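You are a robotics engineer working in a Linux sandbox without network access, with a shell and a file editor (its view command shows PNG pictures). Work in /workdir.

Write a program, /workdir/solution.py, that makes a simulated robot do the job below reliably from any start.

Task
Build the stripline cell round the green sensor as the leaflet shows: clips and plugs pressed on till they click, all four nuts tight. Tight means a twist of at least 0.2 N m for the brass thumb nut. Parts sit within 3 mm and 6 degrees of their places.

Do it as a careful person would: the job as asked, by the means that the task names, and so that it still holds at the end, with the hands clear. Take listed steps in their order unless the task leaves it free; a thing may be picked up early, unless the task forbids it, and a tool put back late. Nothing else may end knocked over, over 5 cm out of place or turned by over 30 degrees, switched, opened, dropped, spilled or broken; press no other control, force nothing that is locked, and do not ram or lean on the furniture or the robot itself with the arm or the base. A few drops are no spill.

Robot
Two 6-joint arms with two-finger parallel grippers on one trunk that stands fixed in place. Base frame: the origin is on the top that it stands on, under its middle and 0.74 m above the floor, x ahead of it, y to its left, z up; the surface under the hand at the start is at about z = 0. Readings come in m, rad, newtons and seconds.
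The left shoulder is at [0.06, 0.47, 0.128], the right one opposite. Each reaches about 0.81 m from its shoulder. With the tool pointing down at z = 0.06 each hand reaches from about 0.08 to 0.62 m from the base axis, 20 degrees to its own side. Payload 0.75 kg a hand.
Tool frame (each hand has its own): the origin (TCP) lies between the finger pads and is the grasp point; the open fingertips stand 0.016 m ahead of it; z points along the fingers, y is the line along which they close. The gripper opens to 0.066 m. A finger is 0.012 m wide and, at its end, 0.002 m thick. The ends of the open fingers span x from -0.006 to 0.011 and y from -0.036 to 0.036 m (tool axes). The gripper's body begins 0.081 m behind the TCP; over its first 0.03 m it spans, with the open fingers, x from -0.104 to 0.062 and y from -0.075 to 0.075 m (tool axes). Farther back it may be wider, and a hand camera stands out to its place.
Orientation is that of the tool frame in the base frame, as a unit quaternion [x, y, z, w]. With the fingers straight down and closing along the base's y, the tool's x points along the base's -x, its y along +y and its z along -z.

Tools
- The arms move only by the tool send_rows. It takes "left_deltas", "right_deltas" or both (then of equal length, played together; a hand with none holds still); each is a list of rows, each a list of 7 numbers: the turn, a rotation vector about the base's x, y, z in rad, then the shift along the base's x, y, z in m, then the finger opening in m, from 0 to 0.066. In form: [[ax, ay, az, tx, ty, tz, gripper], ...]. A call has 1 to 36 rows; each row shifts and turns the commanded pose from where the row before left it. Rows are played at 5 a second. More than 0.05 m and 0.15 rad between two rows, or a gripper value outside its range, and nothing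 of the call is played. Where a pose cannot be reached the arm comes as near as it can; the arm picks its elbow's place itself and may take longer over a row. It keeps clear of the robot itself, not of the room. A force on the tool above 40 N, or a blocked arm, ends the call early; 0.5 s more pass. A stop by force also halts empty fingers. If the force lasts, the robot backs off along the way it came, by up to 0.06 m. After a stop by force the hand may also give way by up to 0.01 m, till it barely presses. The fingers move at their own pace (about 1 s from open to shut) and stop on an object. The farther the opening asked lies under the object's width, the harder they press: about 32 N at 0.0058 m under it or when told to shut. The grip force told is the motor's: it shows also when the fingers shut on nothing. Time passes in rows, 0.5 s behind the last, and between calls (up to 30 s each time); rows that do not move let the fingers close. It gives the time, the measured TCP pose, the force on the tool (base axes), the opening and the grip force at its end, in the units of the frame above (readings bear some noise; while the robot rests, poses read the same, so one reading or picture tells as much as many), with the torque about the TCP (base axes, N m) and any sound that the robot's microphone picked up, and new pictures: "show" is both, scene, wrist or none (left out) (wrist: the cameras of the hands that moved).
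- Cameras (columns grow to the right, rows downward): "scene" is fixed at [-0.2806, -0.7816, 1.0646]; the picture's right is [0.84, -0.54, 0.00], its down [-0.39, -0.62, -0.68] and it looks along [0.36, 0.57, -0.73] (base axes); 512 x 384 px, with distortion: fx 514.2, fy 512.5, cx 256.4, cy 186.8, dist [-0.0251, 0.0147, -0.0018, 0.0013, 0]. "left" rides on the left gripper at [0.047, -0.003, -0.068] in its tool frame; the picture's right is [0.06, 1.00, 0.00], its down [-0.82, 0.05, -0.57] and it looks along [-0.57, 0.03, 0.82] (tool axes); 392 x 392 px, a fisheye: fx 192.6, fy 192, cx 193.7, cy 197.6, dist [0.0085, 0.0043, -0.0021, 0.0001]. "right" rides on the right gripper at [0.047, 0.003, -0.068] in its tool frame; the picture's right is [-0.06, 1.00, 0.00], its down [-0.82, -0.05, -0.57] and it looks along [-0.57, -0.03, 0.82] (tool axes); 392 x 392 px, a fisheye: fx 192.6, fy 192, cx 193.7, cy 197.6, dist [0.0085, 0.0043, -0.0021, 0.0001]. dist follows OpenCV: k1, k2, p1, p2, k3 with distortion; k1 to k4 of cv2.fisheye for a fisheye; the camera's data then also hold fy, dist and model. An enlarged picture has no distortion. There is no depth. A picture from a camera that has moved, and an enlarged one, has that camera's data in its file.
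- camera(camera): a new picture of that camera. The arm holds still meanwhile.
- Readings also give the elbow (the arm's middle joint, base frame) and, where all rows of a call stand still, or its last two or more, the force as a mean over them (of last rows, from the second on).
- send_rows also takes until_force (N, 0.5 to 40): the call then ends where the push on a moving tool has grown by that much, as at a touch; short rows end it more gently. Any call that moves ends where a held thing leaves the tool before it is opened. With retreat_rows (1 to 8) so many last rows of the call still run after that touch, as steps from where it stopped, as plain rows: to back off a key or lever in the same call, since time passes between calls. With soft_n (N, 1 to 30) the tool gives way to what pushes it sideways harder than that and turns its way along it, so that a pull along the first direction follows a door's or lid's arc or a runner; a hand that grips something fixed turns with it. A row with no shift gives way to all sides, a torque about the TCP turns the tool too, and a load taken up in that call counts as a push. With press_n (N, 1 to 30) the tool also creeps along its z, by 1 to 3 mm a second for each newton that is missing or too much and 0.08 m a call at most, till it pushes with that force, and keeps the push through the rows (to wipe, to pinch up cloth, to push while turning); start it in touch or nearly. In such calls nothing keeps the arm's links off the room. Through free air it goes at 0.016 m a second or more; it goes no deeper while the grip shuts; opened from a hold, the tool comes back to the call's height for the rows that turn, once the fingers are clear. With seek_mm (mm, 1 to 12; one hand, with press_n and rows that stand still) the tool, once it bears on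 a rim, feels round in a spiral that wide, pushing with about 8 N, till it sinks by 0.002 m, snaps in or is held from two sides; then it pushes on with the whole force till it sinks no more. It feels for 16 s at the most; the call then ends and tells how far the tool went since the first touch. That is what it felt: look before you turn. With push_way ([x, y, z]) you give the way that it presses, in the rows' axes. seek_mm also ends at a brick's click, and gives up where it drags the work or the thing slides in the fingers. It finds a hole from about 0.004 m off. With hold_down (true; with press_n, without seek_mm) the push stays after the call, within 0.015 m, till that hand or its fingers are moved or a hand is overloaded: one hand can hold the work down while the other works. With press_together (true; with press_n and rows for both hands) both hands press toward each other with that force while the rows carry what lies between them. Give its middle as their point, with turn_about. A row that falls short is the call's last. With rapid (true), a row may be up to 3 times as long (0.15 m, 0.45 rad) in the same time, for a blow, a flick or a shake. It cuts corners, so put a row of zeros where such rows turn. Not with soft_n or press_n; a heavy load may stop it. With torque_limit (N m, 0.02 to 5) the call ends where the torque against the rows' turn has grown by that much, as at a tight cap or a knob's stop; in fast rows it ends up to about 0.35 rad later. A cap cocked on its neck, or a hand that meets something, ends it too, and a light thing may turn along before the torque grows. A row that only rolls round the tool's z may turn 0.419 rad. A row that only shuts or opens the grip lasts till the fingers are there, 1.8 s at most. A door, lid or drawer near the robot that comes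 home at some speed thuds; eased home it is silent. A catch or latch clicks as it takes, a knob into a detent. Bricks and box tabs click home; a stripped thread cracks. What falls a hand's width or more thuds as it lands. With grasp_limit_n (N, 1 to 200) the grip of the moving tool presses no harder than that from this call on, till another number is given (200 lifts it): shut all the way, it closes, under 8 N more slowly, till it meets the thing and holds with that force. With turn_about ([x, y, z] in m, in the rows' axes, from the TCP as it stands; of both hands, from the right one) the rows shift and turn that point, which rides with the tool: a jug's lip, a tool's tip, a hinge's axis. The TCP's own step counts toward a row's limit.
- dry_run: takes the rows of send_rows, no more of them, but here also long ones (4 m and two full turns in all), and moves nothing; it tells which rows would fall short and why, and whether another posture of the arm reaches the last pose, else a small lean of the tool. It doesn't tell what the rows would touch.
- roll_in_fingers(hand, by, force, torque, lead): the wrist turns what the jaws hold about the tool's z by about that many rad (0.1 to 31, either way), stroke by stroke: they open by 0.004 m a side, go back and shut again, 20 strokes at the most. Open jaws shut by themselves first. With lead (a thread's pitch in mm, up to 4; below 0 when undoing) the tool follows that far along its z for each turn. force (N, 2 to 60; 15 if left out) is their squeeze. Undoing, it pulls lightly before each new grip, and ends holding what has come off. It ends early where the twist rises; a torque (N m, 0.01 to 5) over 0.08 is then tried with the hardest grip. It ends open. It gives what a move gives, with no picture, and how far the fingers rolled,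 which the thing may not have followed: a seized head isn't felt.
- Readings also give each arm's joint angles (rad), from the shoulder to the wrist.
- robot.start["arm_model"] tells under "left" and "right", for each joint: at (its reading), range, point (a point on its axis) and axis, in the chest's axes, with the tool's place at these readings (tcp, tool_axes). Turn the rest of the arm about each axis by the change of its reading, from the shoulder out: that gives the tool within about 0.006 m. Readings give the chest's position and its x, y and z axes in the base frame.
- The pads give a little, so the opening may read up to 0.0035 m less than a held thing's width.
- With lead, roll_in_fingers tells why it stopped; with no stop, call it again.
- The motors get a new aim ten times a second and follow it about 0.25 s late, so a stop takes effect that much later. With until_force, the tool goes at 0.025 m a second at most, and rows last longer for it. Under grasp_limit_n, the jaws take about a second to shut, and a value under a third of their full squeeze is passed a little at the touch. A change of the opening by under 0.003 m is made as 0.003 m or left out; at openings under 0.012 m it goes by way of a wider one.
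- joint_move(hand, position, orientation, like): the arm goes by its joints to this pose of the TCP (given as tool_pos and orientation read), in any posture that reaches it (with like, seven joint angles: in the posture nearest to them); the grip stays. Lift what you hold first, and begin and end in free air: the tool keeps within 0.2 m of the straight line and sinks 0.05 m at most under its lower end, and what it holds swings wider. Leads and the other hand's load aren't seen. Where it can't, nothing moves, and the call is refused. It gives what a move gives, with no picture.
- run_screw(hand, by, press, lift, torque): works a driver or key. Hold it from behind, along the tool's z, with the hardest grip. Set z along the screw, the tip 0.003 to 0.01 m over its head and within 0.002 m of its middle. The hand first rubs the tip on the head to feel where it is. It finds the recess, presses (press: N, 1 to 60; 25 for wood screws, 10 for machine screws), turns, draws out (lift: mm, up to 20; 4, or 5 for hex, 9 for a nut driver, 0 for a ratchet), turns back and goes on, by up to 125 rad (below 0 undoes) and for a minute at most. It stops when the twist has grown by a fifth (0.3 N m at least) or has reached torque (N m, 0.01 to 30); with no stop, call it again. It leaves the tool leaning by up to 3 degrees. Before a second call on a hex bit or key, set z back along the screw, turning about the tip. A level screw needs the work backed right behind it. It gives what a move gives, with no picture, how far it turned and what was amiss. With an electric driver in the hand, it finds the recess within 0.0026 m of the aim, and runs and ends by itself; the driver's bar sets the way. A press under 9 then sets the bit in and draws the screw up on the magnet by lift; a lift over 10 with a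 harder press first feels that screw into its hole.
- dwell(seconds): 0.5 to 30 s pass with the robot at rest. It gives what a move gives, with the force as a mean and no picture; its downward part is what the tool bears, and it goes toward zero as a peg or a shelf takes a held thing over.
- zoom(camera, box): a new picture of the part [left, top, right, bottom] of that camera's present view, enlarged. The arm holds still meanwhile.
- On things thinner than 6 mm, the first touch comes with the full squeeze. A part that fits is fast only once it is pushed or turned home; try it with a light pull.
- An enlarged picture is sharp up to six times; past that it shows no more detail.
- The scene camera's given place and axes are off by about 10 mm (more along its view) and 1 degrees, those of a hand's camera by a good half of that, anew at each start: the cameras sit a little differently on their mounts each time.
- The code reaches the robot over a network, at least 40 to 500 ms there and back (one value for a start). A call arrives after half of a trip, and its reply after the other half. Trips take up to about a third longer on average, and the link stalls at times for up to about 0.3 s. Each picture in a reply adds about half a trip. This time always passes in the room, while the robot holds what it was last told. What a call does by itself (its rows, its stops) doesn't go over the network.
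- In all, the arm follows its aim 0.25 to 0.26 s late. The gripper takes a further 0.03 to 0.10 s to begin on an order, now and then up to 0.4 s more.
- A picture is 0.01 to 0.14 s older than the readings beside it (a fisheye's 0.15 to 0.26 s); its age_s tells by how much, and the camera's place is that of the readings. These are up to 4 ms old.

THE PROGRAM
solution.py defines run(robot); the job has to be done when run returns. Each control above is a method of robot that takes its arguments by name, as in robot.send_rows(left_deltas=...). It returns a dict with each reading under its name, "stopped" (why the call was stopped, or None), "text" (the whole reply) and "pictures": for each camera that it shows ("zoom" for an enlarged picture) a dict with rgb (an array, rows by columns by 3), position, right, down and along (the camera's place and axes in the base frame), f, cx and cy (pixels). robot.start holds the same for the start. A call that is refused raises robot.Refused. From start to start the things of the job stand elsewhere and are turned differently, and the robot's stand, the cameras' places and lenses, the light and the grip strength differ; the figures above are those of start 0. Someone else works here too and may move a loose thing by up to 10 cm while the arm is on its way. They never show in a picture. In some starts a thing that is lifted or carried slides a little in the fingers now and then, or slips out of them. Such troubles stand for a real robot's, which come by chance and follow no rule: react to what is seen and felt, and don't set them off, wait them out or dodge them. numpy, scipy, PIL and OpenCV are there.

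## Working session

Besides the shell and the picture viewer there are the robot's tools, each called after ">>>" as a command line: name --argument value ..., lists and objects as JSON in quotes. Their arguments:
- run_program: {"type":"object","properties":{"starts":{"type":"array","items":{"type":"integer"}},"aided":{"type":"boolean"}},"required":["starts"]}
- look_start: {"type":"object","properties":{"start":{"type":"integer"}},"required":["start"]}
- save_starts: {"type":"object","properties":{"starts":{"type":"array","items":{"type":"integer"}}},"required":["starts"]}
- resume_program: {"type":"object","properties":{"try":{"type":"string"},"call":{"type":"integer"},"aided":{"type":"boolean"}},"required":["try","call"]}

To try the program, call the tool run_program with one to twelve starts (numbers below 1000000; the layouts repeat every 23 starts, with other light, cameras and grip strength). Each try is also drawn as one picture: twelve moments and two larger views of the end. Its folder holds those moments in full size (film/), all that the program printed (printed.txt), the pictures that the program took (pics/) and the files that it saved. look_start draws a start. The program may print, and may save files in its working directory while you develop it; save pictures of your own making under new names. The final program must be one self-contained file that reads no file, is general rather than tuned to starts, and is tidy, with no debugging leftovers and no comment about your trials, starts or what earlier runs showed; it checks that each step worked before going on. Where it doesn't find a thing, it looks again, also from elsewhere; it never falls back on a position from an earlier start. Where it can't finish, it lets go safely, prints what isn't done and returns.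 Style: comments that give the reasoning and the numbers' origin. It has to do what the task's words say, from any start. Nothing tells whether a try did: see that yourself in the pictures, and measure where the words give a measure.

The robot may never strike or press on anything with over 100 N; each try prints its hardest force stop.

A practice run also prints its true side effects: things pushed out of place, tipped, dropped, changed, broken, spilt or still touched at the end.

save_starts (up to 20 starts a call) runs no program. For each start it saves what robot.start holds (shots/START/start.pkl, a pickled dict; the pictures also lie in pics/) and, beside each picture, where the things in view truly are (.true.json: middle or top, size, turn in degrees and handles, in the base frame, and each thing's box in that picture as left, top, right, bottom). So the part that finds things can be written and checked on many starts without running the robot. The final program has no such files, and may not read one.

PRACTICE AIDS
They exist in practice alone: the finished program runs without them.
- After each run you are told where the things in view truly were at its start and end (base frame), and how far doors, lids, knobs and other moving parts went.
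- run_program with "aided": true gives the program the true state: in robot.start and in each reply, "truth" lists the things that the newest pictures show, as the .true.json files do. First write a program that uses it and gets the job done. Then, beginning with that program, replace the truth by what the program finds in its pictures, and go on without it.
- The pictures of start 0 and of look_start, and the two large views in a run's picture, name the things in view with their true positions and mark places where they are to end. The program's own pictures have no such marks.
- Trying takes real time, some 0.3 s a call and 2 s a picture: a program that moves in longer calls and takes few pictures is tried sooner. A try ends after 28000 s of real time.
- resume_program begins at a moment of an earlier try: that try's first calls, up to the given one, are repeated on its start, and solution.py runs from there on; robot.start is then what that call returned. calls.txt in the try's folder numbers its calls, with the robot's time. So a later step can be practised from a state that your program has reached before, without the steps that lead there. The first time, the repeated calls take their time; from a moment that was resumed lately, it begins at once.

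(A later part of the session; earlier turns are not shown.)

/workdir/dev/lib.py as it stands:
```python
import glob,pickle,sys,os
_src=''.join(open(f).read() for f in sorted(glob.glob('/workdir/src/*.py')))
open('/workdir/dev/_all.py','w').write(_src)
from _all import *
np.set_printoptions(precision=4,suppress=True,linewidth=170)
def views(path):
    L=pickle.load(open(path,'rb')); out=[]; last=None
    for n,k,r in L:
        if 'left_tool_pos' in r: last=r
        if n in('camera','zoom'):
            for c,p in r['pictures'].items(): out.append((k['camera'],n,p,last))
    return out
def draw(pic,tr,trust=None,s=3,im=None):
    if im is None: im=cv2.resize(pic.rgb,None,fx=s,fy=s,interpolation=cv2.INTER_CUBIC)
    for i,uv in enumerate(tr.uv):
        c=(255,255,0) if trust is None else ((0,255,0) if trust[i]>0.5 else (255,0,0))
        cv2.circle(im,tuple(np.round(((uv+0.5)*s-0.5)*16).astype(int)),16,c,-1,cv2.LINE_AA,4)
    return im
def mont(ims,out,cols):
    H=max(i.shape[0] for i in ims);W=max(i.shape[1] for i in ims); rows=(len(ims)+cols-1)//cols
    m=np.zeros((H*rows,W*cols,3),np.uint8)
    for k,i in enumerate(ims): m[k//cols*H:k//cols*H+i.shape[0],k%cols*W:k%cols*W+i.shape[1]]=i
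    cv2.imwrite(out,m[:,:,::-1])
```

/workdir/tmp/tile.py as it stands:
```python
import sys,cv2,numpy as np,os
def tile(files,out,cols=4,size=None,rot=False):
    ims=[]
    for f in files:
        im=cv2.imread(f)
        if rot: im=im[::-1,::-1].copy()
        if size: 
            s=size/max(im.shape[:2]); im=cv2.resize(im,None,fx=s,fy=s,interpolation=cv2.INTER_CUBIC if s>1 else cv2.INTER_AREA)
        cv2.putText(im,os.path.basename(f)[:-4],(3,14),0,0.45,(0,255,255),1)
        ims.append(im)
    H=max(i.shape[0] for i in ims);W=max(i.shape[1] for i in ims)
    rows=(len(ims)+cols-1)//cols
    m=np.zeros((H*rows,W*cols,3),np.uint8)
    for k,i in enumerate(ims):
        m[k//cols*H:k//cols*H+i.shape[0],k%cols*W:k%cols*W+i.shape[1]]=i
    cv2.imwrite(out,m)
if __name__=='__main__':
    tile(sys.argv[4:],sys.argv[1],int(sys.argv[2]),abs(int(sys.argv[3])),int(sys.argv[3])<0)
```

```bash
cd /workdir; cat dev/platefit.py dev/kin2.py dev/fing2.py dev/e2.py dev/e4.py
```

```text
from lib import *
D=dict(L=0.165,W=0.08,jack=0.14,ring=0.016,jr=0.009,jh=0.02,bore=0.004,pin=0.09,pr=0.003,ph=0.054,sx=0.06,sy=0.05,sr=0.003,sh=0.098,nx=0.019,ny=0.029,nw=0.003,nh=0.013,ng=0.012)
def plate(D):
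    t=0.008; S=[box('plate',-D['W'],D['W'],-D['L'],D['L'],0,t,foot=False)]
    for s,c in((1,'blue'),(-1,'red')):
        S+=[Round(c,D['ring'],t,t,0,s*D['jack']),Round('steel',D['jr'],t,D['jh'],0,s*D['jack'],rims=(False,True)),Round('black',D['bore'],D['jh']+1e-5,D['jh']+1e-5,0,s*D['jack']),
            Round('brass',D['pr'],t,D['ph'],0,s*D['pin'])]
        a,b=sorted((s*D['ny'],s*(D['ny']+D['nw'])))
        S.append(box('white',-D['nx']-D['nw'],D['nx']+D['nw'],a,b,t,D['nh'],foot=False))
        for u in(1,-1):
            S.append(Round('steel',D['sr'],t,D['sh'],u*D['sx'],s*D['sy']))
            a,b=sorted((s*D['ng'],s*D['ny'])); c0,c1=sorted((u*D['nx'],u*(D['nx']+D['nw'])))
            S.append(box('white',c0,c1,a,b,t,D['nh'],foot=False))
    return S
def fingermask(pic):
    if pic.model!='fisheye': 
        d=(pic.rgb.max(2)<75)
    else:
        d=(pic.rgb.max(2)<85); d[:150]=0
    d=cv2.morphologyEx(d.astype(np.uint8),cv2.MORPH_OPEN,np.ones((5,5)))
    d=cv2.dilate(d,np.ones((9,9)))
    return lambda uv: d[uv[:,1].astype(int),uv[:,0].astype(int)]==0
def fitcam(pic,cam,B,sched=((25,(12,12,8,8,6,6)),(12,(6,4,4,3,3)),(6,(3,2,2,1.5)),(4,(1.5,1,1,0.8)),(4,(1,0.8,0.8)))):
    v=fingermask(pic); cam0=cam
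    prior=np.diag(1/np.r_[[0.02]*3,[0.1]*3]**2)
    for reach,sp in sched:
        tr=Trace(pic,cam,[B],[],reach,valid=v)
        st,info,trust=solve_edges([tr],[-tr.jacobian(cam[:3,3])],prior,gap(cam,cam0),sp)
        cam=nudged(cam,st)
    return cam,tr,trust[0],info
if __name__=='__main__':
    V=[v for v in views('../runs/005_start1/log.pkl') if v[1]=='camera']
    B=Body('plate',plate(D),flat(0.305,-0.03,0,-0.01)); ims=[];out=[]
    for i,(h,n,p,r) in enumerate(V):
        pic=Picture(p); cam,tr,trust,info=fitcam(pic,pic.told,B)
        g=gap(cam,pic.told); print(i,h,tr.count,round(trust.mean(),2),(g[:3]*1000).round(1),np.degrees(g[3:]).round(1)); out.append(cam)
        if i%8==0: ims.append(draw(pic,tr,trust,2)[:520])
    mont(ims,'../tmp/a.png',3); pickle.dump(out,open('../tmp/cams.pkl','wb'))
import io,contextlib
with contextlib.redirect_stdout(io.StringIO()): from kin1 import *
def ikfine(k,q,T):
    q0=q.copy()
    def f(q): g=gap(k.fk(q)[0],T); return np.r_[g[:3]/0.00006,g[3:]/0.0007,(q-q0)/0.0005]
    return least_squares(f,q).x
def grav(k,q):
    T,P,A=k.fk(q)
    # rough masses: upper arm, forearm, hand
    ms=[(0.8,(P[1]+P[2])/2,1),(0.7,(P[2]+P[4])/2,2),(0.9,P[4]+0.45*(T[:3,3]-P[4]),5)]
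    return np.array([sum(np.cross(c-P[j],-Z*9.81*m)@A[j] for m,c,last in ms if last>=j) for j in range(6)])
Q={h:[ikfine(data[h][0],q,T) for q,T,*_ in data[h][1]] for h in data}
G={h:[grav(data[h][0],q) for q in Q[h]] for h in data}
def fric(k,q,r,h):
    T,P,A=k.fk(q); F=np.array(r[h+'_wrist_force']); Tq=np.array(r[h+'_wrist_torque'])
    return np.array([A[j]@(np.cross(T[:3,3]-P[j],F)+Tq) for j in range(6)])
Fr={h:[fric(data[h][0],q,row[4],h) for q,row in zip(Q[h],data[h][1])] for h in data}
def model(x,opt,show=False):
    res=[]; W=flat(x[0],x[1],0,x[2]); 
    for a,h in enumerate(data):
        k,rows,M=data[h]; y=x[3+a*36:39+a*36]
        E=[]
        for q,g,fr,(q_,T,told,cam,r) in zip(Q[h],G[h],Fr[h],rows):
            qq=q+y[:6]+y[12:18]*g*('g' in opt)+y[18:24]*fr*('f' in opt)+y[30:36]*(q-k.q0)*('s' in opt)
            C=k.fk(qq)[0]@nudged(M,y[6:12])
            if 'b' in opt: C=frame(turn(y[27:30]),y[24:27])@C
            e=gap(C,W@cam); 
            # error of a point 0.2 m down the optical axis' foot, the well-observed quantity
            tip=cam[:3,3]-Z*0.07; e2=e[:3]+np.cross(e[3:],-Z*0.07)
            E.append(np.r_[e2,e[3:]])
        E=np.array(E); res.append((E/np.r_[[0.0005]*3,[0.003]*3]).ravel())
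        res.append(y/np.r_[[0.1]*6,[0.004]*3,[0.01]*3,[0.05]*6,[0.02]*6,[0.005]*3,[0.01]*3,[0.02]*6])
        if show:
            print(' ',h,'rms mm',(E[:,:3].std(0)*1000).round(2),'deg',np.degrees(E[:,3:].std(0)).round(2),'max',(abs(E[:,:3]).max(0)*1000).round(1))
            print('   off',np.degrees(y[:6]).round(2),'mount',(y[6:9]*1000).round(1),np.degrees(y[9:12]).round(2),'sag',np.degrees(y[12:18]).round(2),'fr',np.degrees(y[18:24]).round(2), 'b',y[24:30].round(4),'s',y[30:].round(3))
    if show: print('  plate',apply(W,[0.305,-0.03,0]),np.degrees(x[2]-0.01))
    return np.concatenate(res)
if __name__=='__main__':
    print(np.mean(G['left'],0),np.std(G['left'],0),np.std(Fr['left'],0))
    for opt in('','g','gf','gb','gfbs'):
        s=least_squares(model,np.zeros(75),args=(opt,),method='lm',max_nfev=600); print(opt); model(s.x,opt,True)
from lib import *
from scipy.optimize import least_squares
from ctl2 import tool
obs=[]  # (key,pic,M,w)
for d in ('006_start3','006_start1'):
  for h,n,p,r in views(f'../runs/{d}/log.pkl'):
    pic=Picture(p); obs.append(((int(d[-1]),h),pic,inverse(tool(r,h))@pic.told,r[h+'_gripper_width']))
for s in range(20):
    r=pickle.load(open(f'../shots/{s}/start.pkl','rb'))
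    for h in('left','right'):
        pic=Picture(r['pictures'][h]); obs.append(((s,h),pic,inverse(tool(r,h))@pic.told,r[h+'_gripper_width']))
keys=sorted(set(o[0] for o in obs))
MT={h:np.mean([o[2] for o in obs if o[0][1]==h],0) for h in('left','right')}
for h in MT: u,_,vt=np.linalg.svd(MT[h][:3,:3]); MT[h][:3,:3]=u@vt; print(h,MT[h])
# params: A(x,z) B(x,z) C(x) at z=-0.05, A'(x,y,z) D(x,y) at z=-0.025, pad y at tip, at C
g0=np.array([0.006,0.016,-0.004,0.016,-0.02, 0.006,0.002,0.016, 0.016,0.021, 0,0.004])
def segs(g):
    A=[g[0],g[10],g[1]];B=[g[2],g[10],g[3]];C=[g[4],g[11],-0.05];A2=g[5:8];D=[g[8],g[9],-0.025]
    out=[]
    for a,b,n,lo,hi in((A,B,5,0.15,0.75),(B,C,20,0.08,1),(A2,D,16,0.04,1)):
        s=np.linspace(lo,hi,n)[:,None]; out.append((np.array(a)*(1-s)+np.array(b)*s,np.tile(unit(np.array(b)-a),(n,1)),))
    return np.vstack([o[0] for o in out]),np.vstack([o[1] for o in out]),np.r_[[1]*25,[-1]*16]
def proj(g,m,o):
    key,pic,_,w=o; P,T,sg=segs(g); C=inverse(nudged(MT[key[1]],m)); U=[];N=[]
    for s in(1,-1):
        Pw=P*[1,s,1]+[0,s*w/2,0]; u=pic.pixel(apply(C,Pw)); t=unit(pic.pixel(apply(C,Pw+1e-4*T*[1,s,1]))-u)
        U.append(u); N.append(np.c_[-t[:,1],t[:,0]]*(s*sg)[:,None])
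    return np.vstack(U),np.vstack(N)
def measure(g,m,o,reach):
    pic=o[1]; u,n=proj(g,m,o); off=np.arange(-reach,reach+.01,.5); t=np.c_[n[:,1],-n[:,0]]
    L=pic.soft.mean(2)[:,:,None]
    pr=np.mean([pic.sample(pic.soft,u[:,None]+off[:,None]*n[:,None]+k*t[:,None]).mean(2) for k in(-1,0,1)],0)
    d=np.gradient(pr,axis=1); inner=np.minimum.accumulate(pr[:,::-1],1)[:,::-1]; 
    sc=d*(np.c_[pr[:,:1].repeat(4,1),pr[:,:-4]]<9.0)
    i=np.clip(sc.argmax(1),1,len(off)-2); k=np.arange(len(u)); a,b,c=d[k,i-1],d[k,i],d[k,i+1]
    s=off[i]+0.5*np.clip(0.5*(a-c)/np.minimum(a-2*b+c,-1e-9),-1,1)
    return u+s[:,None]*n,n,(sc[k,i]>0.15)&pic.shows(u,5)
g=g0.copy(); ms={k:np.zeros(6) for k in keys}
# coarse start for each mount
for k in keys:
    o=[o for o in obs if o[0]==k and o[1].model=='fisheye'][0]; best=None
    for x in np.arange(-9,10,1.5):
      for y in np.arange(-9,10,1.5):
        for z in np.arange(-12,13,3):
            m=np.r_[x,y,z,0,0,0]/1000; u,n=proj(g,m,o); v=o[1].sample(o[1].soft,np.stack([u+2.5*n,u-2.5*n],1)).mean(2); sc=np.clip(v[:,0]-v[:,1],-2,2).sum()
            if best is None or sc>best[0]: best=(sc,m)
    ms[k]=best[1]
for reach in(10,8,8,6,6,6,4,4,4,3,3,3,2,2,2):
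    n=len(g); N=n+6*len(keys); H=np.diag(1/np.r_[[0.004]*4,0.03,0.004,0.004,0.004,0.03,0.03,0.0003,0.01,([0.004]*3+[0.006]*3)*len(keys)]**2); x0=np.r_[g-g0,np.concatenate([ms[k] for k in keys])]; b=-H@x0; rs=[]
    for o in obs:
        m=ms[o[0]]; zoom=o[1].f[0]/192; tg,nn,ok=measure(g,m,o,reach*zoom); f=lambda g,m:np.einsum('ij,ij->i',proj(g,m,o)[0]-tg,nn)
        r=f(g,m); J=np.zeros((len(r),N)); k=n+6*keys.index(o[0])
        for j in range(n): J[:,j]=(f(g+1e-6*np.eye(n)[j],m)-r)/1e-6
        for j in range(6): J[:,k+j]=(f(g,m+1e-6*np.eye(6)[j])-r)/1e-6
        w=ok/(1+(r/(0.2*reach*zoom))**2)/0.7**2; H+=J.T@(J*w[:,None]); b-=J.T@(w*r); rs+=list(r[ok])
    st=np.linalg.solve(H,b); g=g+st[:n]
    for i,k in enumerate(keys): ms[k]=ms[k]+st[n+6*i:n+6*i+6]
    print((g*1000).round(2),np.median(np.abs(rs)).round(2))
M=np.array([ms[k] for k in keys]); print(M.mean(0)*1000,M.std(0)*1000); print(ms[1,'left']*1000,ms[1,'right']*1000)
ims=[]
for o in obs[1:8:2][:3]+obs[32:35]:
    im=cv2.resize(o[1].rgb,None,fx=1.5,fy=1.5)
    for u in proj(g,ms[o[0]],o)[0]: cv2.circle(im,tuple(((u+.5)*1.5).astype(int)),1,(255,255,0),-1)
    ims.append(im[:400] if o[1].model!='fisheye' else im[188:])
mont(ims,'../tmp/a.png',3)
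for o in obs[:16]:
    tg,nn,ok=measure(g,ms[o[0]],o,4); r=np.einsum('ij,ij->i',proj(g,ms[o[0]],o)[0]-tg,nn); r[~ok]=np.nan
    import warnings; warnings.simplefilter('ignore')
    if o[1].model!='fisheye': print(o[0],o[3],[np.nanmedian(r[a:b]).round(1).item() for k in(0,41) for a,b in((k,k+5),(k+5,k+12),(k+12,k+19),(k+19,k+25),(k+25,k+33),(k+33,k+41))])
def run(robot):
    R=Rec(robot)
    rng=np.random.default_rng(0)
    def park(h):
        s=1 if h=='left' else -1
        goto(R,h,[0.3,0.42*s,0.28],down(0))
    park('right')
    for h in ('left','right'):
        s=1 if h=='left' else -1
        goto(R,h,[0.27,0.1*s,0.2],down(0))
        R.camera(camera=h); 
        for i in range(22):
            p=np.array([rng.uniform(0.2,0.36),s*rng.uniform(0.03,0.2),rng.uniform(0.135,0.2)])
            # aim roughly at the plate
            yaw=rng.uniform(-100,100) if i%2 else rng.uniform(-30,30)
            M=Rot.from_euler('x',-s*rng.uniform(0,25),degrees=True).as_matrix()@down(yaw,rng.uniform(-5,25))
            goto(R,h,p,M); R.dwell(seconds=0.5)
            R.camera(camera=h)
        if h=='left':
            goto(R,h,[0.2,0.1,0.2],down(0))
            goto(R,h,[0.19,0.07,0.07],down(-10,-25)); R.dwell(seconds=0.5); R.camera(camera=h)
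            for y in (60,125,190):
                for x in (70,135,200,265): R.zoom(camera=h,box=[x,y,x+65,y+65])
            goto(R,h,[0.2,0.1,0.2],down(0))
        park(h)
    save()
def run(robot):
    R=Rec(robot); S=robot.start; h='left'
    ch=Chain(S['arm_model'][h],np.array([0,0,0.128]))
    goto(R,'left',[0.3,0.06,0.16],down(0))
    def T(): p,M=pose(R.last,h); return frame(M,p)
    def row(g): return [*map(float,np.r_[g[3:],g[:3]]),0.066]
    zero=row(np.zeros(6))
    def series(tag,fn):
        fn(np.zeros(3)); fn(np.zeros(3)); T0=T(); acc=np.zeros(3); t0=R.last['t']; out=[]
        for d in [(0,0,0)]*2+[(.5,0,0)]*3+[(0,.5,0)]*3+[(-.7,-.7,0)]*3:
            d=np.array(d)/1000; acc+=d; fn(d); g=gap(T(),T0); out.append(np.r_[(g[:3]-acc)*1000,g[3:]*1000])
        out=np.array(out); print(tag,'std',out.std(0).round(2),'max',abs(out).max(0).round(1),'s/each',round((R.last['t']-t0)/11,2))
    up=np.r_[0,0,0.015,0,0,0]
    series('vert',lambda d:R.send_rows(left_deltas=[row(up+np.r_[d,0,0,0]),zero,row(-up)]))
    series('vert slow',lambda d:R.send_rows(left_deltas=[row(up+np.r_[d,0,0,0]),zero]+[row(-up/4)]*4))
    q=np.array(R.last[h+'_joint angles'])[JOINTS]
    for amp in (1,1.6):
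        dq=amp*np.array([0.02,-0.03,0.025,0.02,0.02,0.02]); hop=gap(ch.pose(q+dq),ch.pose(q)); print(hop)
        series(f'joint {amp}',lambda d:R.send_rows(left_deltas=[row(hop+np.r_[d,0,0,0]),zero,row(-hop)]))
        series(f'joint2 {amp}',lambda d:R.send_rows(left_deltas=[row(hop+np.r_[d,0,0,0]),zero,row(-hop/2),row(-hop/2),zero]))
    tgt=T()
    def jm(d):
        tgt[:3,3]+=d
        R.send_rows(left_deltas=[row(hop),zero])
        R.joint_move(hand=h,position=list(map(float,tgt[:3,3])),orientation=list(map(float,Rot.from_matrix(tgt[:3,:3]).as_quat())))
    series('joint_move',jm); print(gap(T(),tgt),R.last['text'])
    def jm2(d):
        tgt[:3,3]+=d
        R.joint_move(hand=h,position=list(map(float,tgt[:3,3])),orientation=list(map(float,Rot.from_matrix(tgt[:3,:3]).as_quat())))
    series('joint_move only',jm2); print(gap(T(),tgt))
    save()
```

View /workdir/start0/pics/000_scene.png

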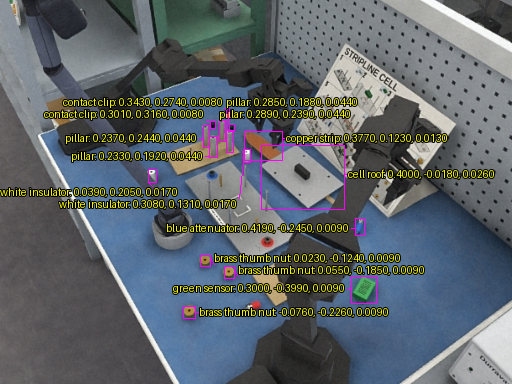

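```bash
cd /workdir; ls runs/003_start0 runs/003_start0/pics runs/004_start1 runs/004_start1/pics | head -100; cat shots/0/pics/000_scene.true.json | head -80; python -c "
import pickle
s=pickle.load(open('shots/0/start.pkl','rb'));print(s.keys());print(s['text']);print(s['arm_model'])"
```

```text
runs/003_start0:
calls.txt
film
film.png
pics
printed.txt
solution.py

runs/003_start0/pics:
000_left.json
000_left.png
000_right.json
000_right.png
000_scene.json
000_scene.png
001_zoom.json
001_zoom.png
002_zoom.json
002_zoom.png
003_zoom.json
003_zoom.png
004_zoom.json
004_zoom.png
005_zoom.json
005_zoom.png
006_zoom.json
006_zoom.png
007_zoom.json
007_zoom.png
008_zoom.json
008_zoom.png
009_zoom.json
009_zoom.png
010_zoom.json
010_zoom.png
011_zoom.json
011_zoom.png
012_zoom.json
012_zoom.png
013_zoom.json
013_zoom.png
014_zoom.json
014_zoom.png
015_zoom.json
015_zoom.png
016_zoom.json
016_zoom.png
017_zoom.json
017_zoom.png

runs/004_start1:
calls.txt
film
film.png
log.pkl
pics
printed.txt
solution.py

runs/004_start1/pics:
000_left.json
000_left.png
000_right.json
000_right.png
000_scene.json
000_scene.png
059_left.json
059_left.png
060_zoom.json
060_zoom.png
061_scene.json
061_scene.png
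{"time_s": 0.0, "things": [{"name": "pillar", "centre": [0.289, 0.239, 0.044], "size": [0.018, 0.017, 0.072], "yaw": 175.0, "tilt": 0, "foot_top_z": [0.008, 0.08], "box": [219, 120, 225, 141]}, {"name": "pillar", "centre": [0.285, 0.188, 0.044], "size": [0.018, 0.017, 0.072], "yaw": 175.0, "tilt": 0, "foot_top_z": [0.008, 0.08], "box": [226, 130, 233, 152]}, {"name": "pillar", "centre": [0.237, 0.244, 0.044], "size": [0.018, 0.017, 0.072], "yaw": 175.0, "tilt": 0, "foot_top_z": [0.008, 0.08], "box": [203, 125, 209, 147]}, {"name": "pillar", "centre": [0.233, 0.192, 0.044], "size": [0.018, 0.017, 0.072], "yaw": 175.0, "tilt": 0, "foot_top_z": [0.008, 0.08], "box": [209, 136, 217, 157]}, {"name": "white insulator", "centre": [0.039, 0.205, 0.017], "size": [0.02, 0.019, 0.034], "yaw": 103.0, "tilt": 0, "foot_top_z": [0.0, 0.034], "box": [148, 169, 156, 182]}, {"name": "white insulator", "centre": [0.308, 0.131, 0.017], "size": [0.02, 0.019, 0.034], "yaw": -150.0, "tilt": 0, "foot_top_z": [0.0, 0.034], "box": [243, 149, 250, 162]}, {"name": "green sensor", "centre": [0.3, -0.399, 0.009], "size": [0.056, 0.036, 0.018], "yaw": 24.0, "tilt": 0, "foot_top_z": [0.0, 0.018], "box": [351, 276, 376, 303]}, {"name": "copper strip", "centre": [0.377, 0.123, 0.013], "size": [0.2, 0.048, 0.002], "yaw": -83.0, "tilt": 0, "foot_top_z": [0.012, 0.014], "box": [244, 131, 282, 160]}, {"name": "cell roof", "centre": [0.4, -0.018, 0.026], "size": [0.2, 0.14, 0.027], "yaw": -84.0, "tilt": 2, "foot_top_z": [0.009, 0.043], "box": [261, 145, 344, 209]}, {"name": "brass thumb nut", "centre": [0.055, -0.185, 0.009], "size": [0.026, 0.025, 0.017], "yaw": -105.0, "tilt": 0, "foot_top_z": [0.0, 0.017], "box": [224, 266, 234, 278]}, {"name": "brass thumb nut", "centre": [-0.076, -0.226, 0.009], "size":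 [0.026, 0.025, 0.017], "yaw": -40.0, "tilt": 0, "foot_top_z": [0.0, 0.017], "box": [183, 306, 195, 318]}, {"name": "brass thumb nut", "centre": [0.023, -0.124, 0.009], "size": [0.026, 0.025, 0.017], "yaw": 72.0, "tilt": 0, "foot_top_z": [0.0, 0.017], "box": [200, 255, 210, 266]}, {"name": "brass thumb nut", "centre": [0.334, -0.255, 0.009], "size": [0.026, 0.025, 0.017], "yaw": -67.0, "tilt": 0, "foot_top_z": [0.0, 0.017]}, {"name": "contact clip", "centre": [0.343, 0.274, 0.008], "size": [0.016, 0.016, 0.015], "yaw": 41.0, "tilt": 0, "foot_top_z": [0.0, 0.015], "box": [229, 124, 234, 131]}, {"name": "contact clip", "centre": [0.301, 0.316, 0.008], "size": [0.016, 0.016, 0.015], "yaw": 143.0, "tilt": 0, "foot_top_z": [0.0, 0.015], "box": [210, 121, 215, 128]}, {"name": "blue attenuator", "centre": [0.419, -0.245, 0.009], "size": [0.019, 0.019, 0.049], "yaw": -146.0, "tilt": 92, "foot_top_z": [-0.001, 0.02], "box": [355, 218, 364, 235]}]}dict_keys(['stopped', 'text', 't', 'left_tool_pos', 'left_orientation', 'left_wrist_force', 'left_wrist_torque', 'left_gripper_width', 'left_grip_force', 'left_joint angles', 'left_elbow', 'right_tool_pos', 'right_orientation', 'right_wrist_force', 'right_wrist_torque', 'right_gripper_width', 'right_grip_force', 'right_joint angles', 'right_elbow', 'chest position', 'chest axes', 'pictures', 'arm_model'])
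t: 0.0
left_tool_pos: [0.2873, -0.001, 0.2088]
left_orientation: [0.005, 1.0, 0.011, -0.005]
left_wrist_force: [1.2, -1.6, 1.0]
left_wrist_torque: [0.01, -0.04, -0.05]
left_gripper_width: 0.0661
left_grip_force: 0.1
left_joint angles: [1.121, 0.724, 0.0, 0.524, 0.002, 1.918, 1.112]
left_elbow: [0.1661, 0.2511, 0.3129]
right_tool_pos: [0.3083, -0.3522, 0.3189]
right_orientation: [0.001, 1.0, -0.004, -0.008]
right_wrist_force: [-0.3, -0.9, -0.1]
right_wrist_torque: [0.01, -0.04, 0.02]
right_gripper_width: 0.0661
right_grip_force: 0.0
right_joint angles: [0.443, -0.225, 0.0, 1.51, 0.0, 1.876, 0.443]
right_elbow: [0.0519, -0.4739, 0.4339]
chest position: [-0.0001, -0.0002, 0.1281]
chest axes: [[1.0, -0.0004, 0.0], [0.0004, 1.0, 0.0], [0.0, 0.0, 1.0]]
{'left': {'at': [1.12102, 0.72379, 0.0, 0.52395, 0.00105, 1.91881, 1.11108], 'range': [[-3.05433, 3.05433], [-1.81514, 1.22173], [0.0, 0.0], [0.03491, 3.10669], [-3.05433, 3.05433], [-1.8326, 2.19911], [-3.05433, 3.05433]], 'point': [[0.06, 0.47, -0.048], [0.06, 0.47, 0.0], [0.06, 0.47, 0.0], [0.1658, 0.2509, 0.1854], [0.2482, 0.0801, 0.2488], [0.2895, -0.0053, 0.2806], [0.2882, -0.003, 0.1759]], 'axis': [[0.0, 0.0, -1.0], [0.9006, 0.4347, 0.0], [0.0, 0.0, 0.0], [0.9006, 0.4347, 0.0], [-0.4123, 0.854, -0.3174], [0.9007, 0.4344, -0.0011], [0.0118, -0.0221, 0.9997]], 'slides': [False, False, False, False, False, False, False], 'tcp': [0.2872, -0.0009, 0.0809], 'tool_axes': [[-0.9999, 0.0095, 0.0113], [0.0097, 0.9997, 0.022], [-0.011, 0.0221, -0.9997]]}, 'right': {'at': [0.44349, -0.22602, 0.0, 1.51023, -0.00035, 1.87588, 0.44401], 'range': [[-3.05433, 3.05433], [-1.81514, 1.22173], [0.0, 0.0], [0.03491, 3.10669], [-3.05433, 3.05433], [-1.8326, 2.19911], [-3.05433, 3.05433]], 'point': [[0.06, -0.47, -0.048], [0.06, -0.47, 0.0], [0.06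, -0.47, 0.0], [0.0517, -0.4739, 0.3058], [0.225, -0.3916, 0.3623], [0.3116, -0.3505, 0.3905], [0.3099, -0.3513, 0.2858]], 'axis': [[0.0, 0.0, 1.0], [-0.4291, 0.9033, 0.0], [0.0, 0.0, 0.0], [-0.4291, 0.9033, 0.0], [0.8665, 0.4116, 0.2826], [-0.429, 0.9033, -0.0003], [-0.0166, -0.0083, -0.9998]], 'slides': [False, False, False, False, False, False, False], 'tcp': [0.3084, -0.3521, 0.1908], 'tool_axes': [[-0.9999, 0.0015, 0.0158], [0.0013, 1.0, -0.0083], [-0.0158, -0.0083, -0.9998]]}}
```

```bash
cd /workdir; python tmp/tile.py tmp/a.png 6 330 runs/003_start0/pics/0*_zoom.png; python tmp/tile.py tmp/b.png 4 450 shots/{0,1,5,9,11,13}/pics/000_{left,right}.png; cat runs/003_start0/solution.py
```

```text
import numpy as np
def run(robot):
    print(robot.start.keys())
    print(robot.start.get('truth'))
    r=robot.zoom(camera='left',box=[60,215,280,392]); print(r['text'])
    print({k:(v if k!='rgb' else v.shape) for k,v in r['pictures']['zoom'].items()})
    for y in (220,275,330):
        for x in (70,130,200):
            r=robot.zoom(camera='left',box=[x,y,x+75,y+60])
    r=robot.zoom(camera='left',box=[40,0,310,130])
    r=robot.zoom(camera='left',box=[50,10,130,90])
    r=robot.zoom(camera='left',box=[220,10,300,90])
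    r=robot.zoom(camera='left',box=[130,0,220,90])
    r=robot.zoom(camera='left',box=[250,70,390,190])
    r=robot.zoom(camera='right',box=[130,20,300,180])
    r=robot.zoom(camera='right',box=[255,90,392,200])
```

View /workdir/tmp/a.png

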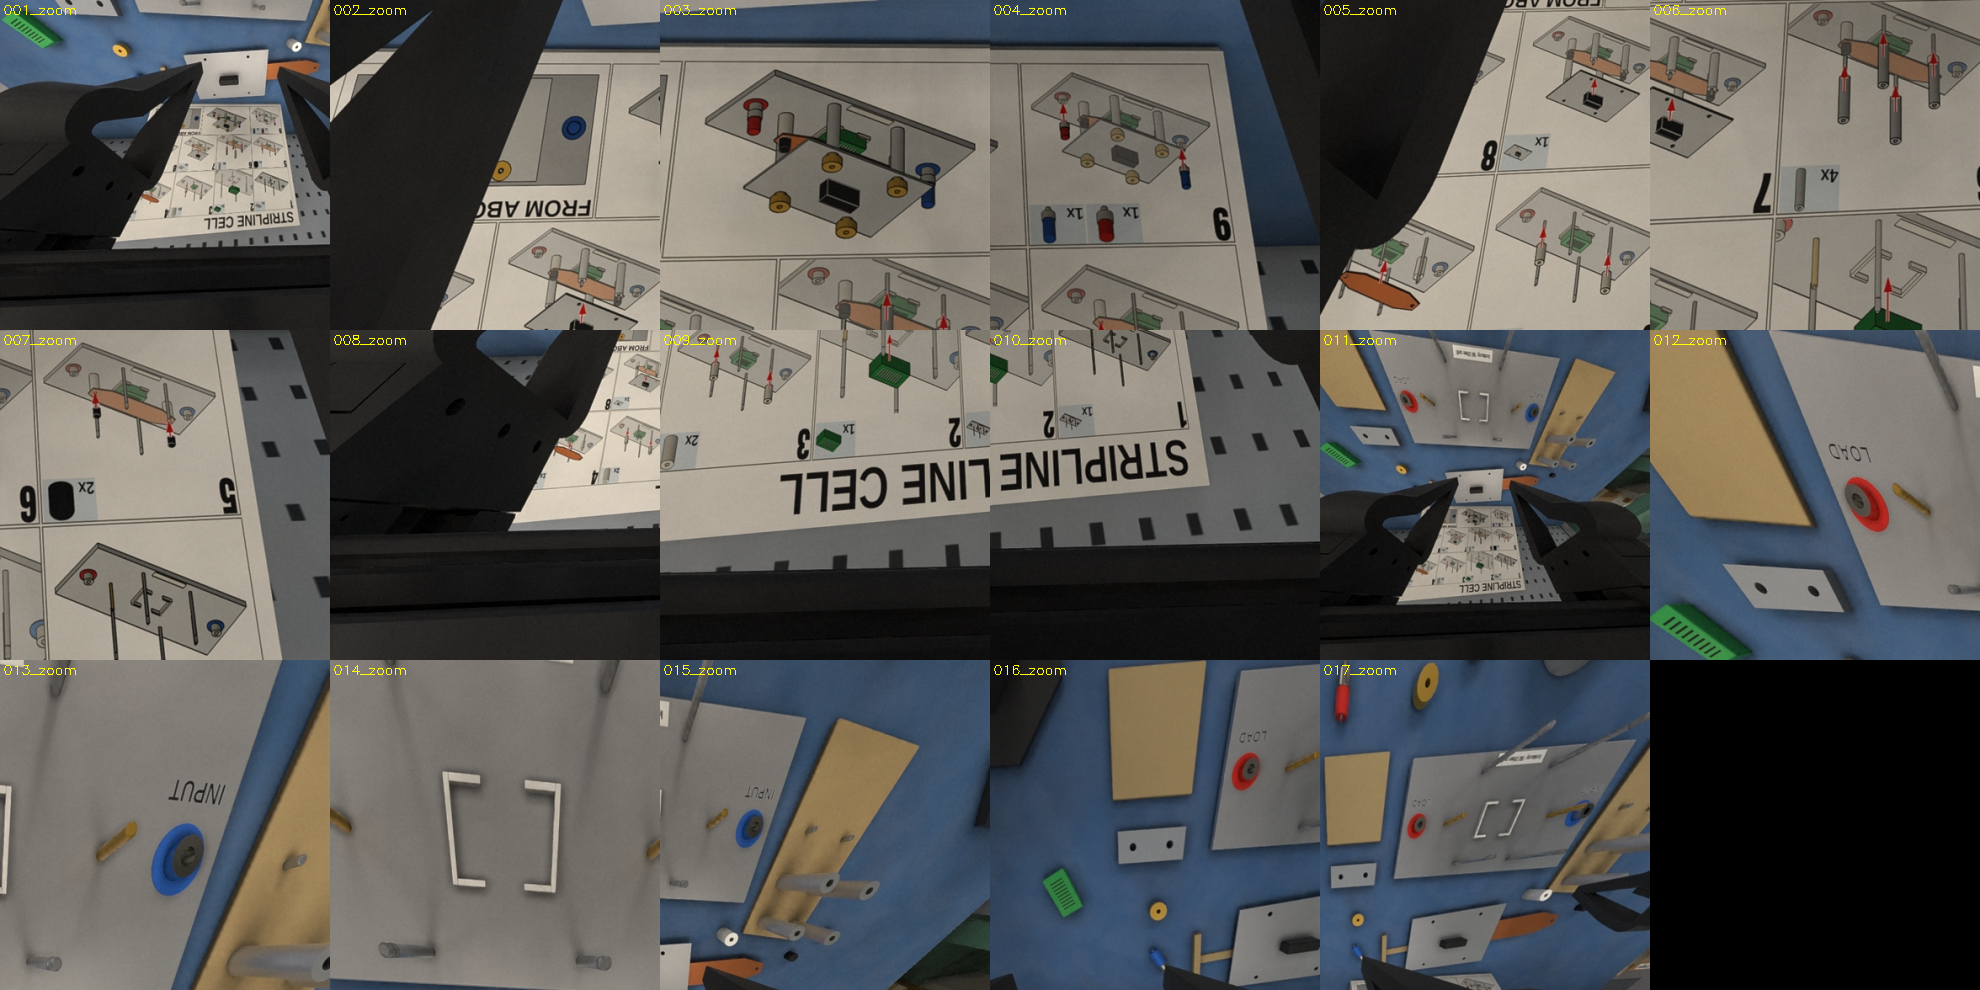

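View /workdir/tmp/b.png

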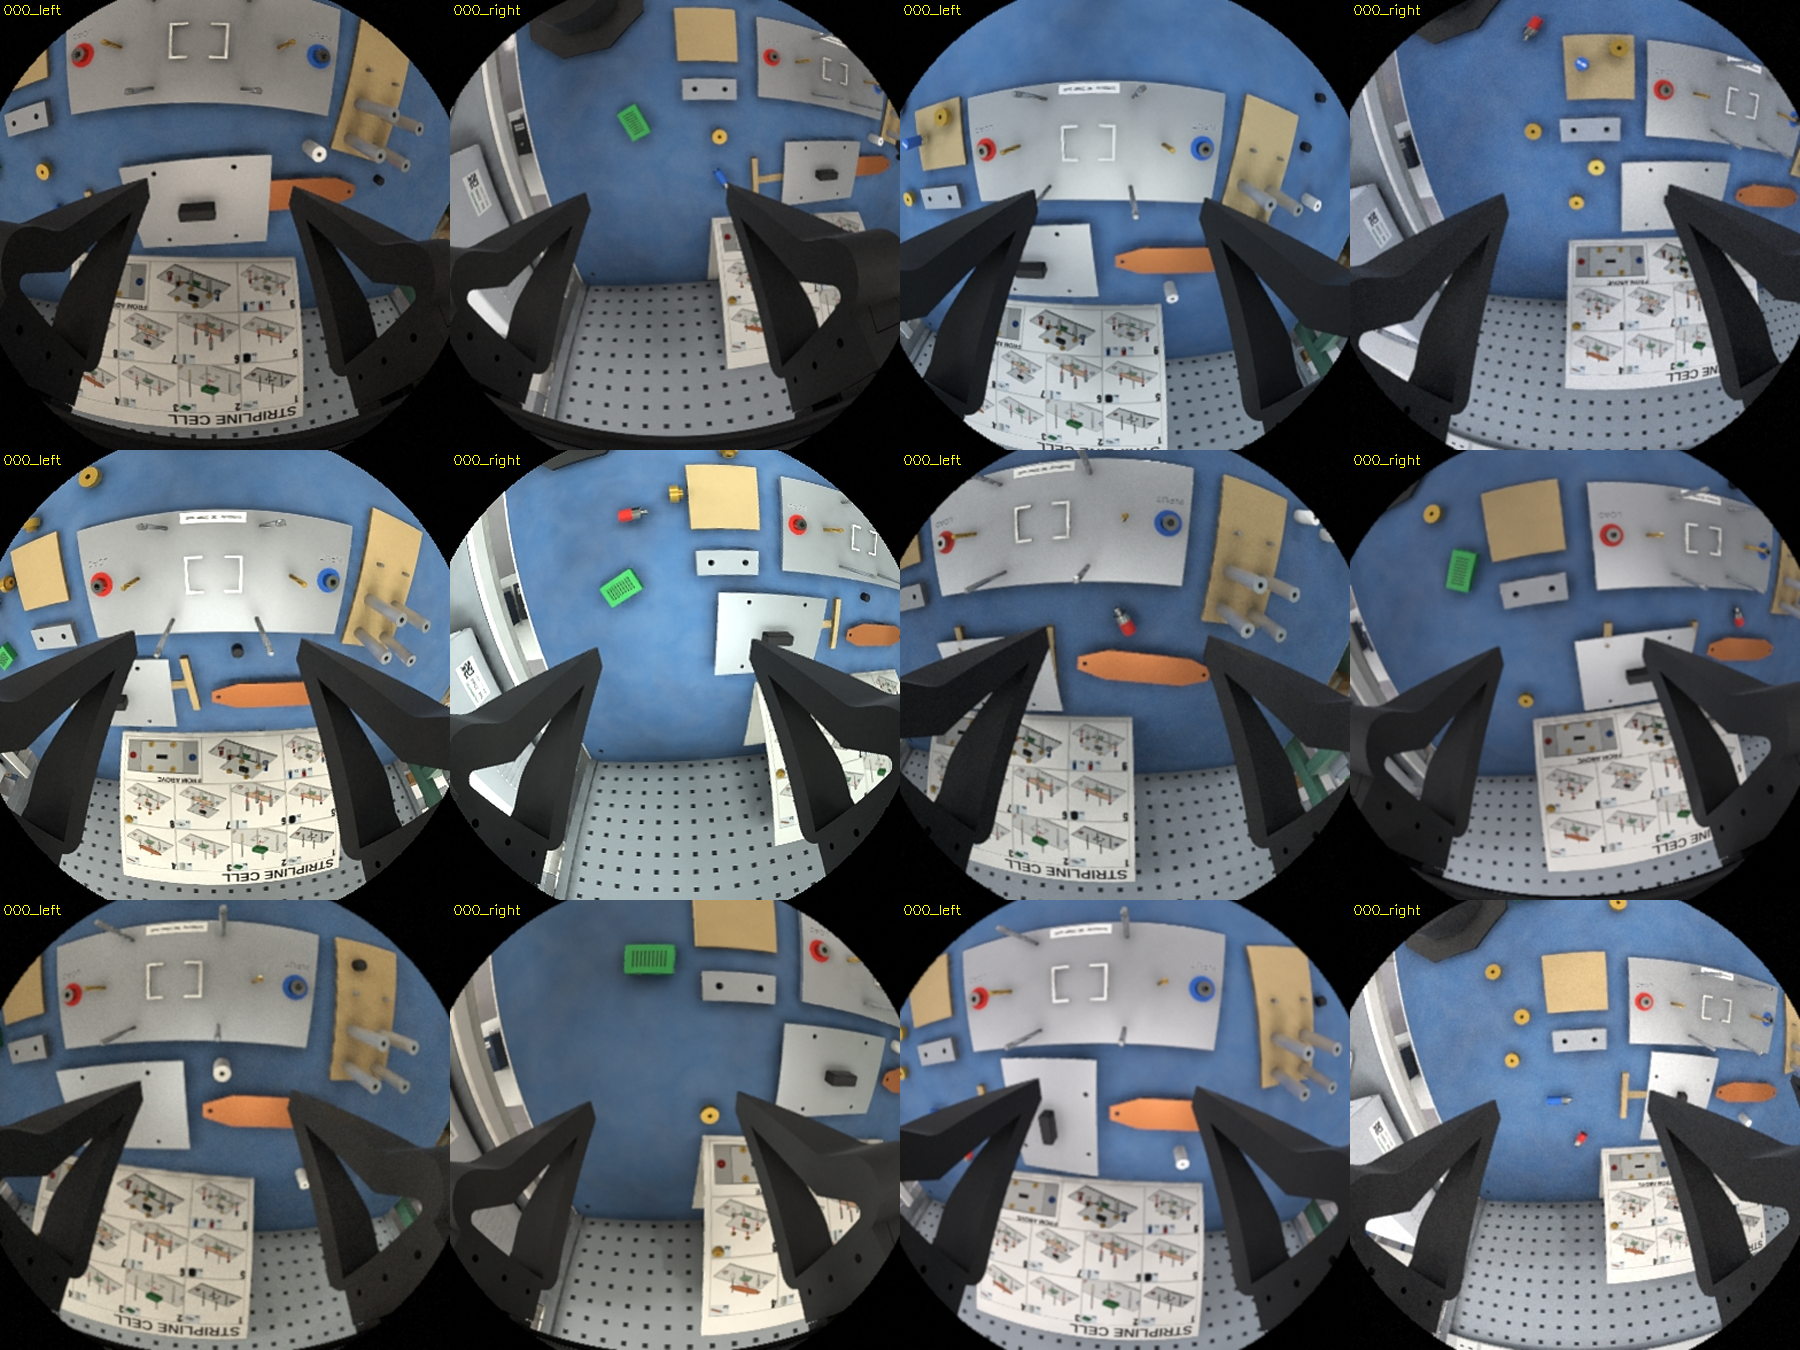

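```bash
cd /workdir; df -h /workdir | tail -1; cd dev; python kin2.py 2>&1 | tail -32; cat ../runs/007_start1/printed.txt | head -30; cat ../runs/007_start1/calls.txt | head -8
```

```text
/dev/vda        252G  1.5G   80G   2% /
[ 0.      5.6584  3.6351 -0.1668  0.0256  0.0001] [0.     1.1111 0.1555 0.1509 0.1212 0.0001] [0.5302 0.6882 2.3418 0.1944 1.4796 0.0766]

  left rms mm [0.72 0.87 1.04] deg [0.19 0.16 0.22] max [1.5 3.  2.2]
   off [-2.64 -0.27  0.03  5.66  2.66 -1.49] mount [-4.   1.9 13.6] [-0.29  0.3  -0.01] sag [0. 0. 0. 0. 0. 0.] fr [0. 0. 0. 0. 0. 0.] b [0. 0. 0. 0. 0. 0.] s [0. 0. 0. 0. 0. 0.]
  right rms mm [0.62 0.54 0.66] deg [0.13 0.13 0.1 ] max [1.2 1.2 1.3]
   off [ 1.9   0.5   0.65 -4.38 -1.1   0.53] mount [-2.6 -5.2  9.2] [ 0.5  -0.45  0.09] sag [0. 0. 0. 0. 0. 0.] fr [0. 0. 0. 0. 0. 0.] b [0. 0. 0. 0. 0. 0.] s [0. 0. 0. 0. 0. 0.]
  plate [ 0.2818 -0.0226  0.    ] 0.712682625861926
g
  left rms mm [0.75 0.64 0.93] deg [0.2  0.21 0.18] max [1.7 2.  2. ]
   off [-2.63  0.19 -1.33  5.76  2.77 -1.48] mount [-4.1  1.9 13.8] [-0.25  0.28 -0.01] sag [ 0.   -0.06  0.33  0.62 -0.5  -0.09] fr [0. 0. 0. 0. 0. 0.] b [0. 0. 0. 0. 0. 0.] s [0. 0. 0. 0. 0. 0.]
  right rms mm [0.62 0.52 0.64] deg [0.15 0.13 0.09] max [1.2 1.1 1.5]
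   off [ 1.86  0.44  1.04 -4.35 -1.03  0.51] mount [-2.5 -5.3  9.6] [ 0.49 -0.44  0.09] sag [ 0.    0.   -0.11  0.24  0.41 -0.02] fr [0. 0. 0. 0. 0. 0.] b [0. 0. 0. 0. 0. 0.] s [0. 0. 0. 0. 0. 0.]
  plate [ 0.2819 -0.023   0.    ] 0.7025242338928833
gf
  left rms mm [0.69 0.65 0.87] deg [0.2  0.21 0.19] max [1.4 2.1 2. ]
   off [-2.62  0.29 -0.87  5.76  2.74 -1.48] mount [-4.   1.9 13.8] [-0.26  0.28 -0.01] sag [ 0.   -0.08  0.21  0.61 -0.29 -0.09] fr [ 0.01  0.04  0.    0.03  0.05 -0.11] b [0. 0. 0. 0. 0. 0.] s [0. 0. 0. 0. 0. 0.]
  right rms mm [0.58 0.43 0.59] deg [0.14 0.13 0.1 ] max [1.2 0.8 1.2]
   off [ 1.88  0.61  1.5  -4.39 -1.1   0.53] mount [-2.6 -5.2  9.3] [ 0.46 -0.43  0.09] sag [ 0.   -0.03 -0.22  0.2   0.37 -0.02] fr [ 0.04 -0.01  0.03  0.11  0.01  0.31] b [0. 0. 0. 0. 0. 0.] s [0. 0. 0. 0. 0. 0.]
  plate [ 0.2819 -0.0231  0.    ] 0.7044428287168338
gb
  left rms mm [0.44 0.36 0.45] deg [0.1  0.09 0.06] max [1.1 0.8 1.1]
   off [-2.17 -0.52 -0.05  5.18  3.46 -1.09] mount [-3.3  1.3 10.6] [-0.37  0.06 -0.01] sag [ 0.   -0.01 -0.1  -0.13 -0.31 -0.  ] fr [0. 0. 0. 0. 0. 0.] b [ 0.0001 -0.0006 -0.0038 -0.0088  0.0088 -0.    ] s [0. 0. 0. 0. 0. 0.]
  right rms mm [0.37 0.33 0.3 ] deg [0.08 0.09 0.05] max [0.9 0.9 0.8]
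   off [ 1.63  0.08  0.89 -3.83 -0.33  0.61] mount [-2.6 -5.1  6.2] [ 0.42 -0.47  0.09] sag [ 0.   -0.   -0.17 -0.36 -0.02 -0.01] fr [0. 0. 0. 0. 0. 0.] b [-0.0001  0.0006 -0.012  -0.009  -0.0085  0.    ] s [0. 0. 0. 0. 0. 0.]
  plate [ 0.2804 -0.0215  0.    ] 0.3818521399536506
gfbs
  left rms mm [0.33 0.25 0.37] deg [0.07 0.09 0.06] max [0.9 0.5 0.9]
   off [-2.33 -0.3   1.44  5.24  3.11 -1.16] mount [-3.1  1.3  9.3] [-0.38  0.07 -0.01] sag [ 0.   -0.07 -0.25  0.24 -0.4  -0.01] fr [ 0.05  0.01  0.    0.08  0.02 -0.01] b [ 0.0001 -0.0016 -0.0042 -0.0106  0.0071 -0.0003] s [-0.001  0.001 -0.009  0.002 -0.007 -0.001]
  right rms mm [0.17 0.23 0.25] deg [0.07 0.08 0.05] max [0.3 0.5 0.7]
   off [ 1.76  1.57  0.63 -3.86 -0.86  0.52] mount [-2.5 -5.   5.9] [ 0.44 -0.42  0.09] sag [ 0.   -0.24 -0.01 -0.16 -0.41 -0.  ] fr [ 0.04 -0.01  0.01  0.07 -0.02  0.06] b [-0.0001  0.0016 -0.0087 -0.0062 -0.0088  0.0003] s [-0.006  0.012 -0.009 -0.002 -0.003 -0.   ]
  plate [ 0.2804 -0.0203  0.    ] 0.4870715209146684
vert std [0.67 0.45 0.97 1.96 0.77 0.01] max [2.1 1.1 3.6 6.  4.  0. ] s/each 1.19
vert slow std [0.66 0.7  1.22 1.34 0.99 0.  ] max [1.5 1.4 2.4 4.  2.  0. ] s/each 1.78
[-0.0168  0.0025  0.0067  0.0033  0.0248  0.0011]
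joint 1 std [0.62 0.34 0.33 1.97 0.85 1.15] max [1.3 0.8 1.  6.  2.  4. ] s/each 1.22
joint2 1 std [0.41 0.66 0.57 2.86 2.15 2.33] max [0.8 1.8 1.3 4.  8.  4. ] s/each 1.59
[-0.0269  0.0043  0.0107  0.0058  0.0396  0.0014]
joint 1.6 std [0.71 0.8  0.66 1.87 2.95 1.67] max [1.6 2.9 1.8 4.  4.  4. ] s/each 1.21
joint2 1.6 std [0.52 0.39 0.43 1.54 1.54 2.61] max [ 1.6  1.2  1.   6.   2.  10. ] s/each 1.58
joint_move std [0.14 0.23 0.18 3.29 1.73 1.33] max [0.6 0.6 0.5 4.  4.  6. ] s/each 1.82
[-0.0034  0.0029 -0.0084  0.026   0.0159 -0.0002] t: 136.5
left_tool_pos: [0.2904, 0.0638, 0.1547]
left_orientation: [0.002, 1.0, 0.009, -0.012]
left_wrist_force: [-4.9, 8.7, -2.5]
left_wrist_torque: [0.04, 0.09, 0.1]
left_gripper_width: 0.066
left_grip_force: 0.0
left_joint angles: [1.049, 0.407, 0.0, 1.248, 0.012, 1.513, 1.044]
left_elbow: [0.146, 0.3189, 0.38]
right_tool_pos: [0.3194, -0.2694, 0.2913]
right_orientation: [-0.002, 1.0, -0.007, -0.006]
right_wrist_force: [0.1, -0.2, -0.8]
right_wrist_torque: [-0.03, -0.01, 0.01]
right_gripper_width: 0.066
right_grip_force: 0.0
right_joint angles: [0.66, -0.073, 0.0, 1.443, -0.002, 1.789, 0.656]
right_elbow: [0.0901, -0.4468, 0.4321]
chest position: [-0.0001, -0.0002, 0.128]
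chest axes: [[1.0, 0.0, 0.0], [0.0, 1.0, 0.0], [0.0, 0.0, 1.0]]
joint_move only std [0.98 0.56 0.09 1.   0.   0.57] max [2.4 1.2 0.2 2.  0.  2. ] s/each 0.78
[-0.      0.0023 -0.0085  0.016   0.012  -0.0021]
1 1.4 s send_rows
2 2.5 s send_rows
3 3.7 s send_rows
4 4.9 s send_rows
5 6.1 s send_rows
6 7.3 s send_rows
7 8.6 s send_rows
8 9.7 s send_rows
```

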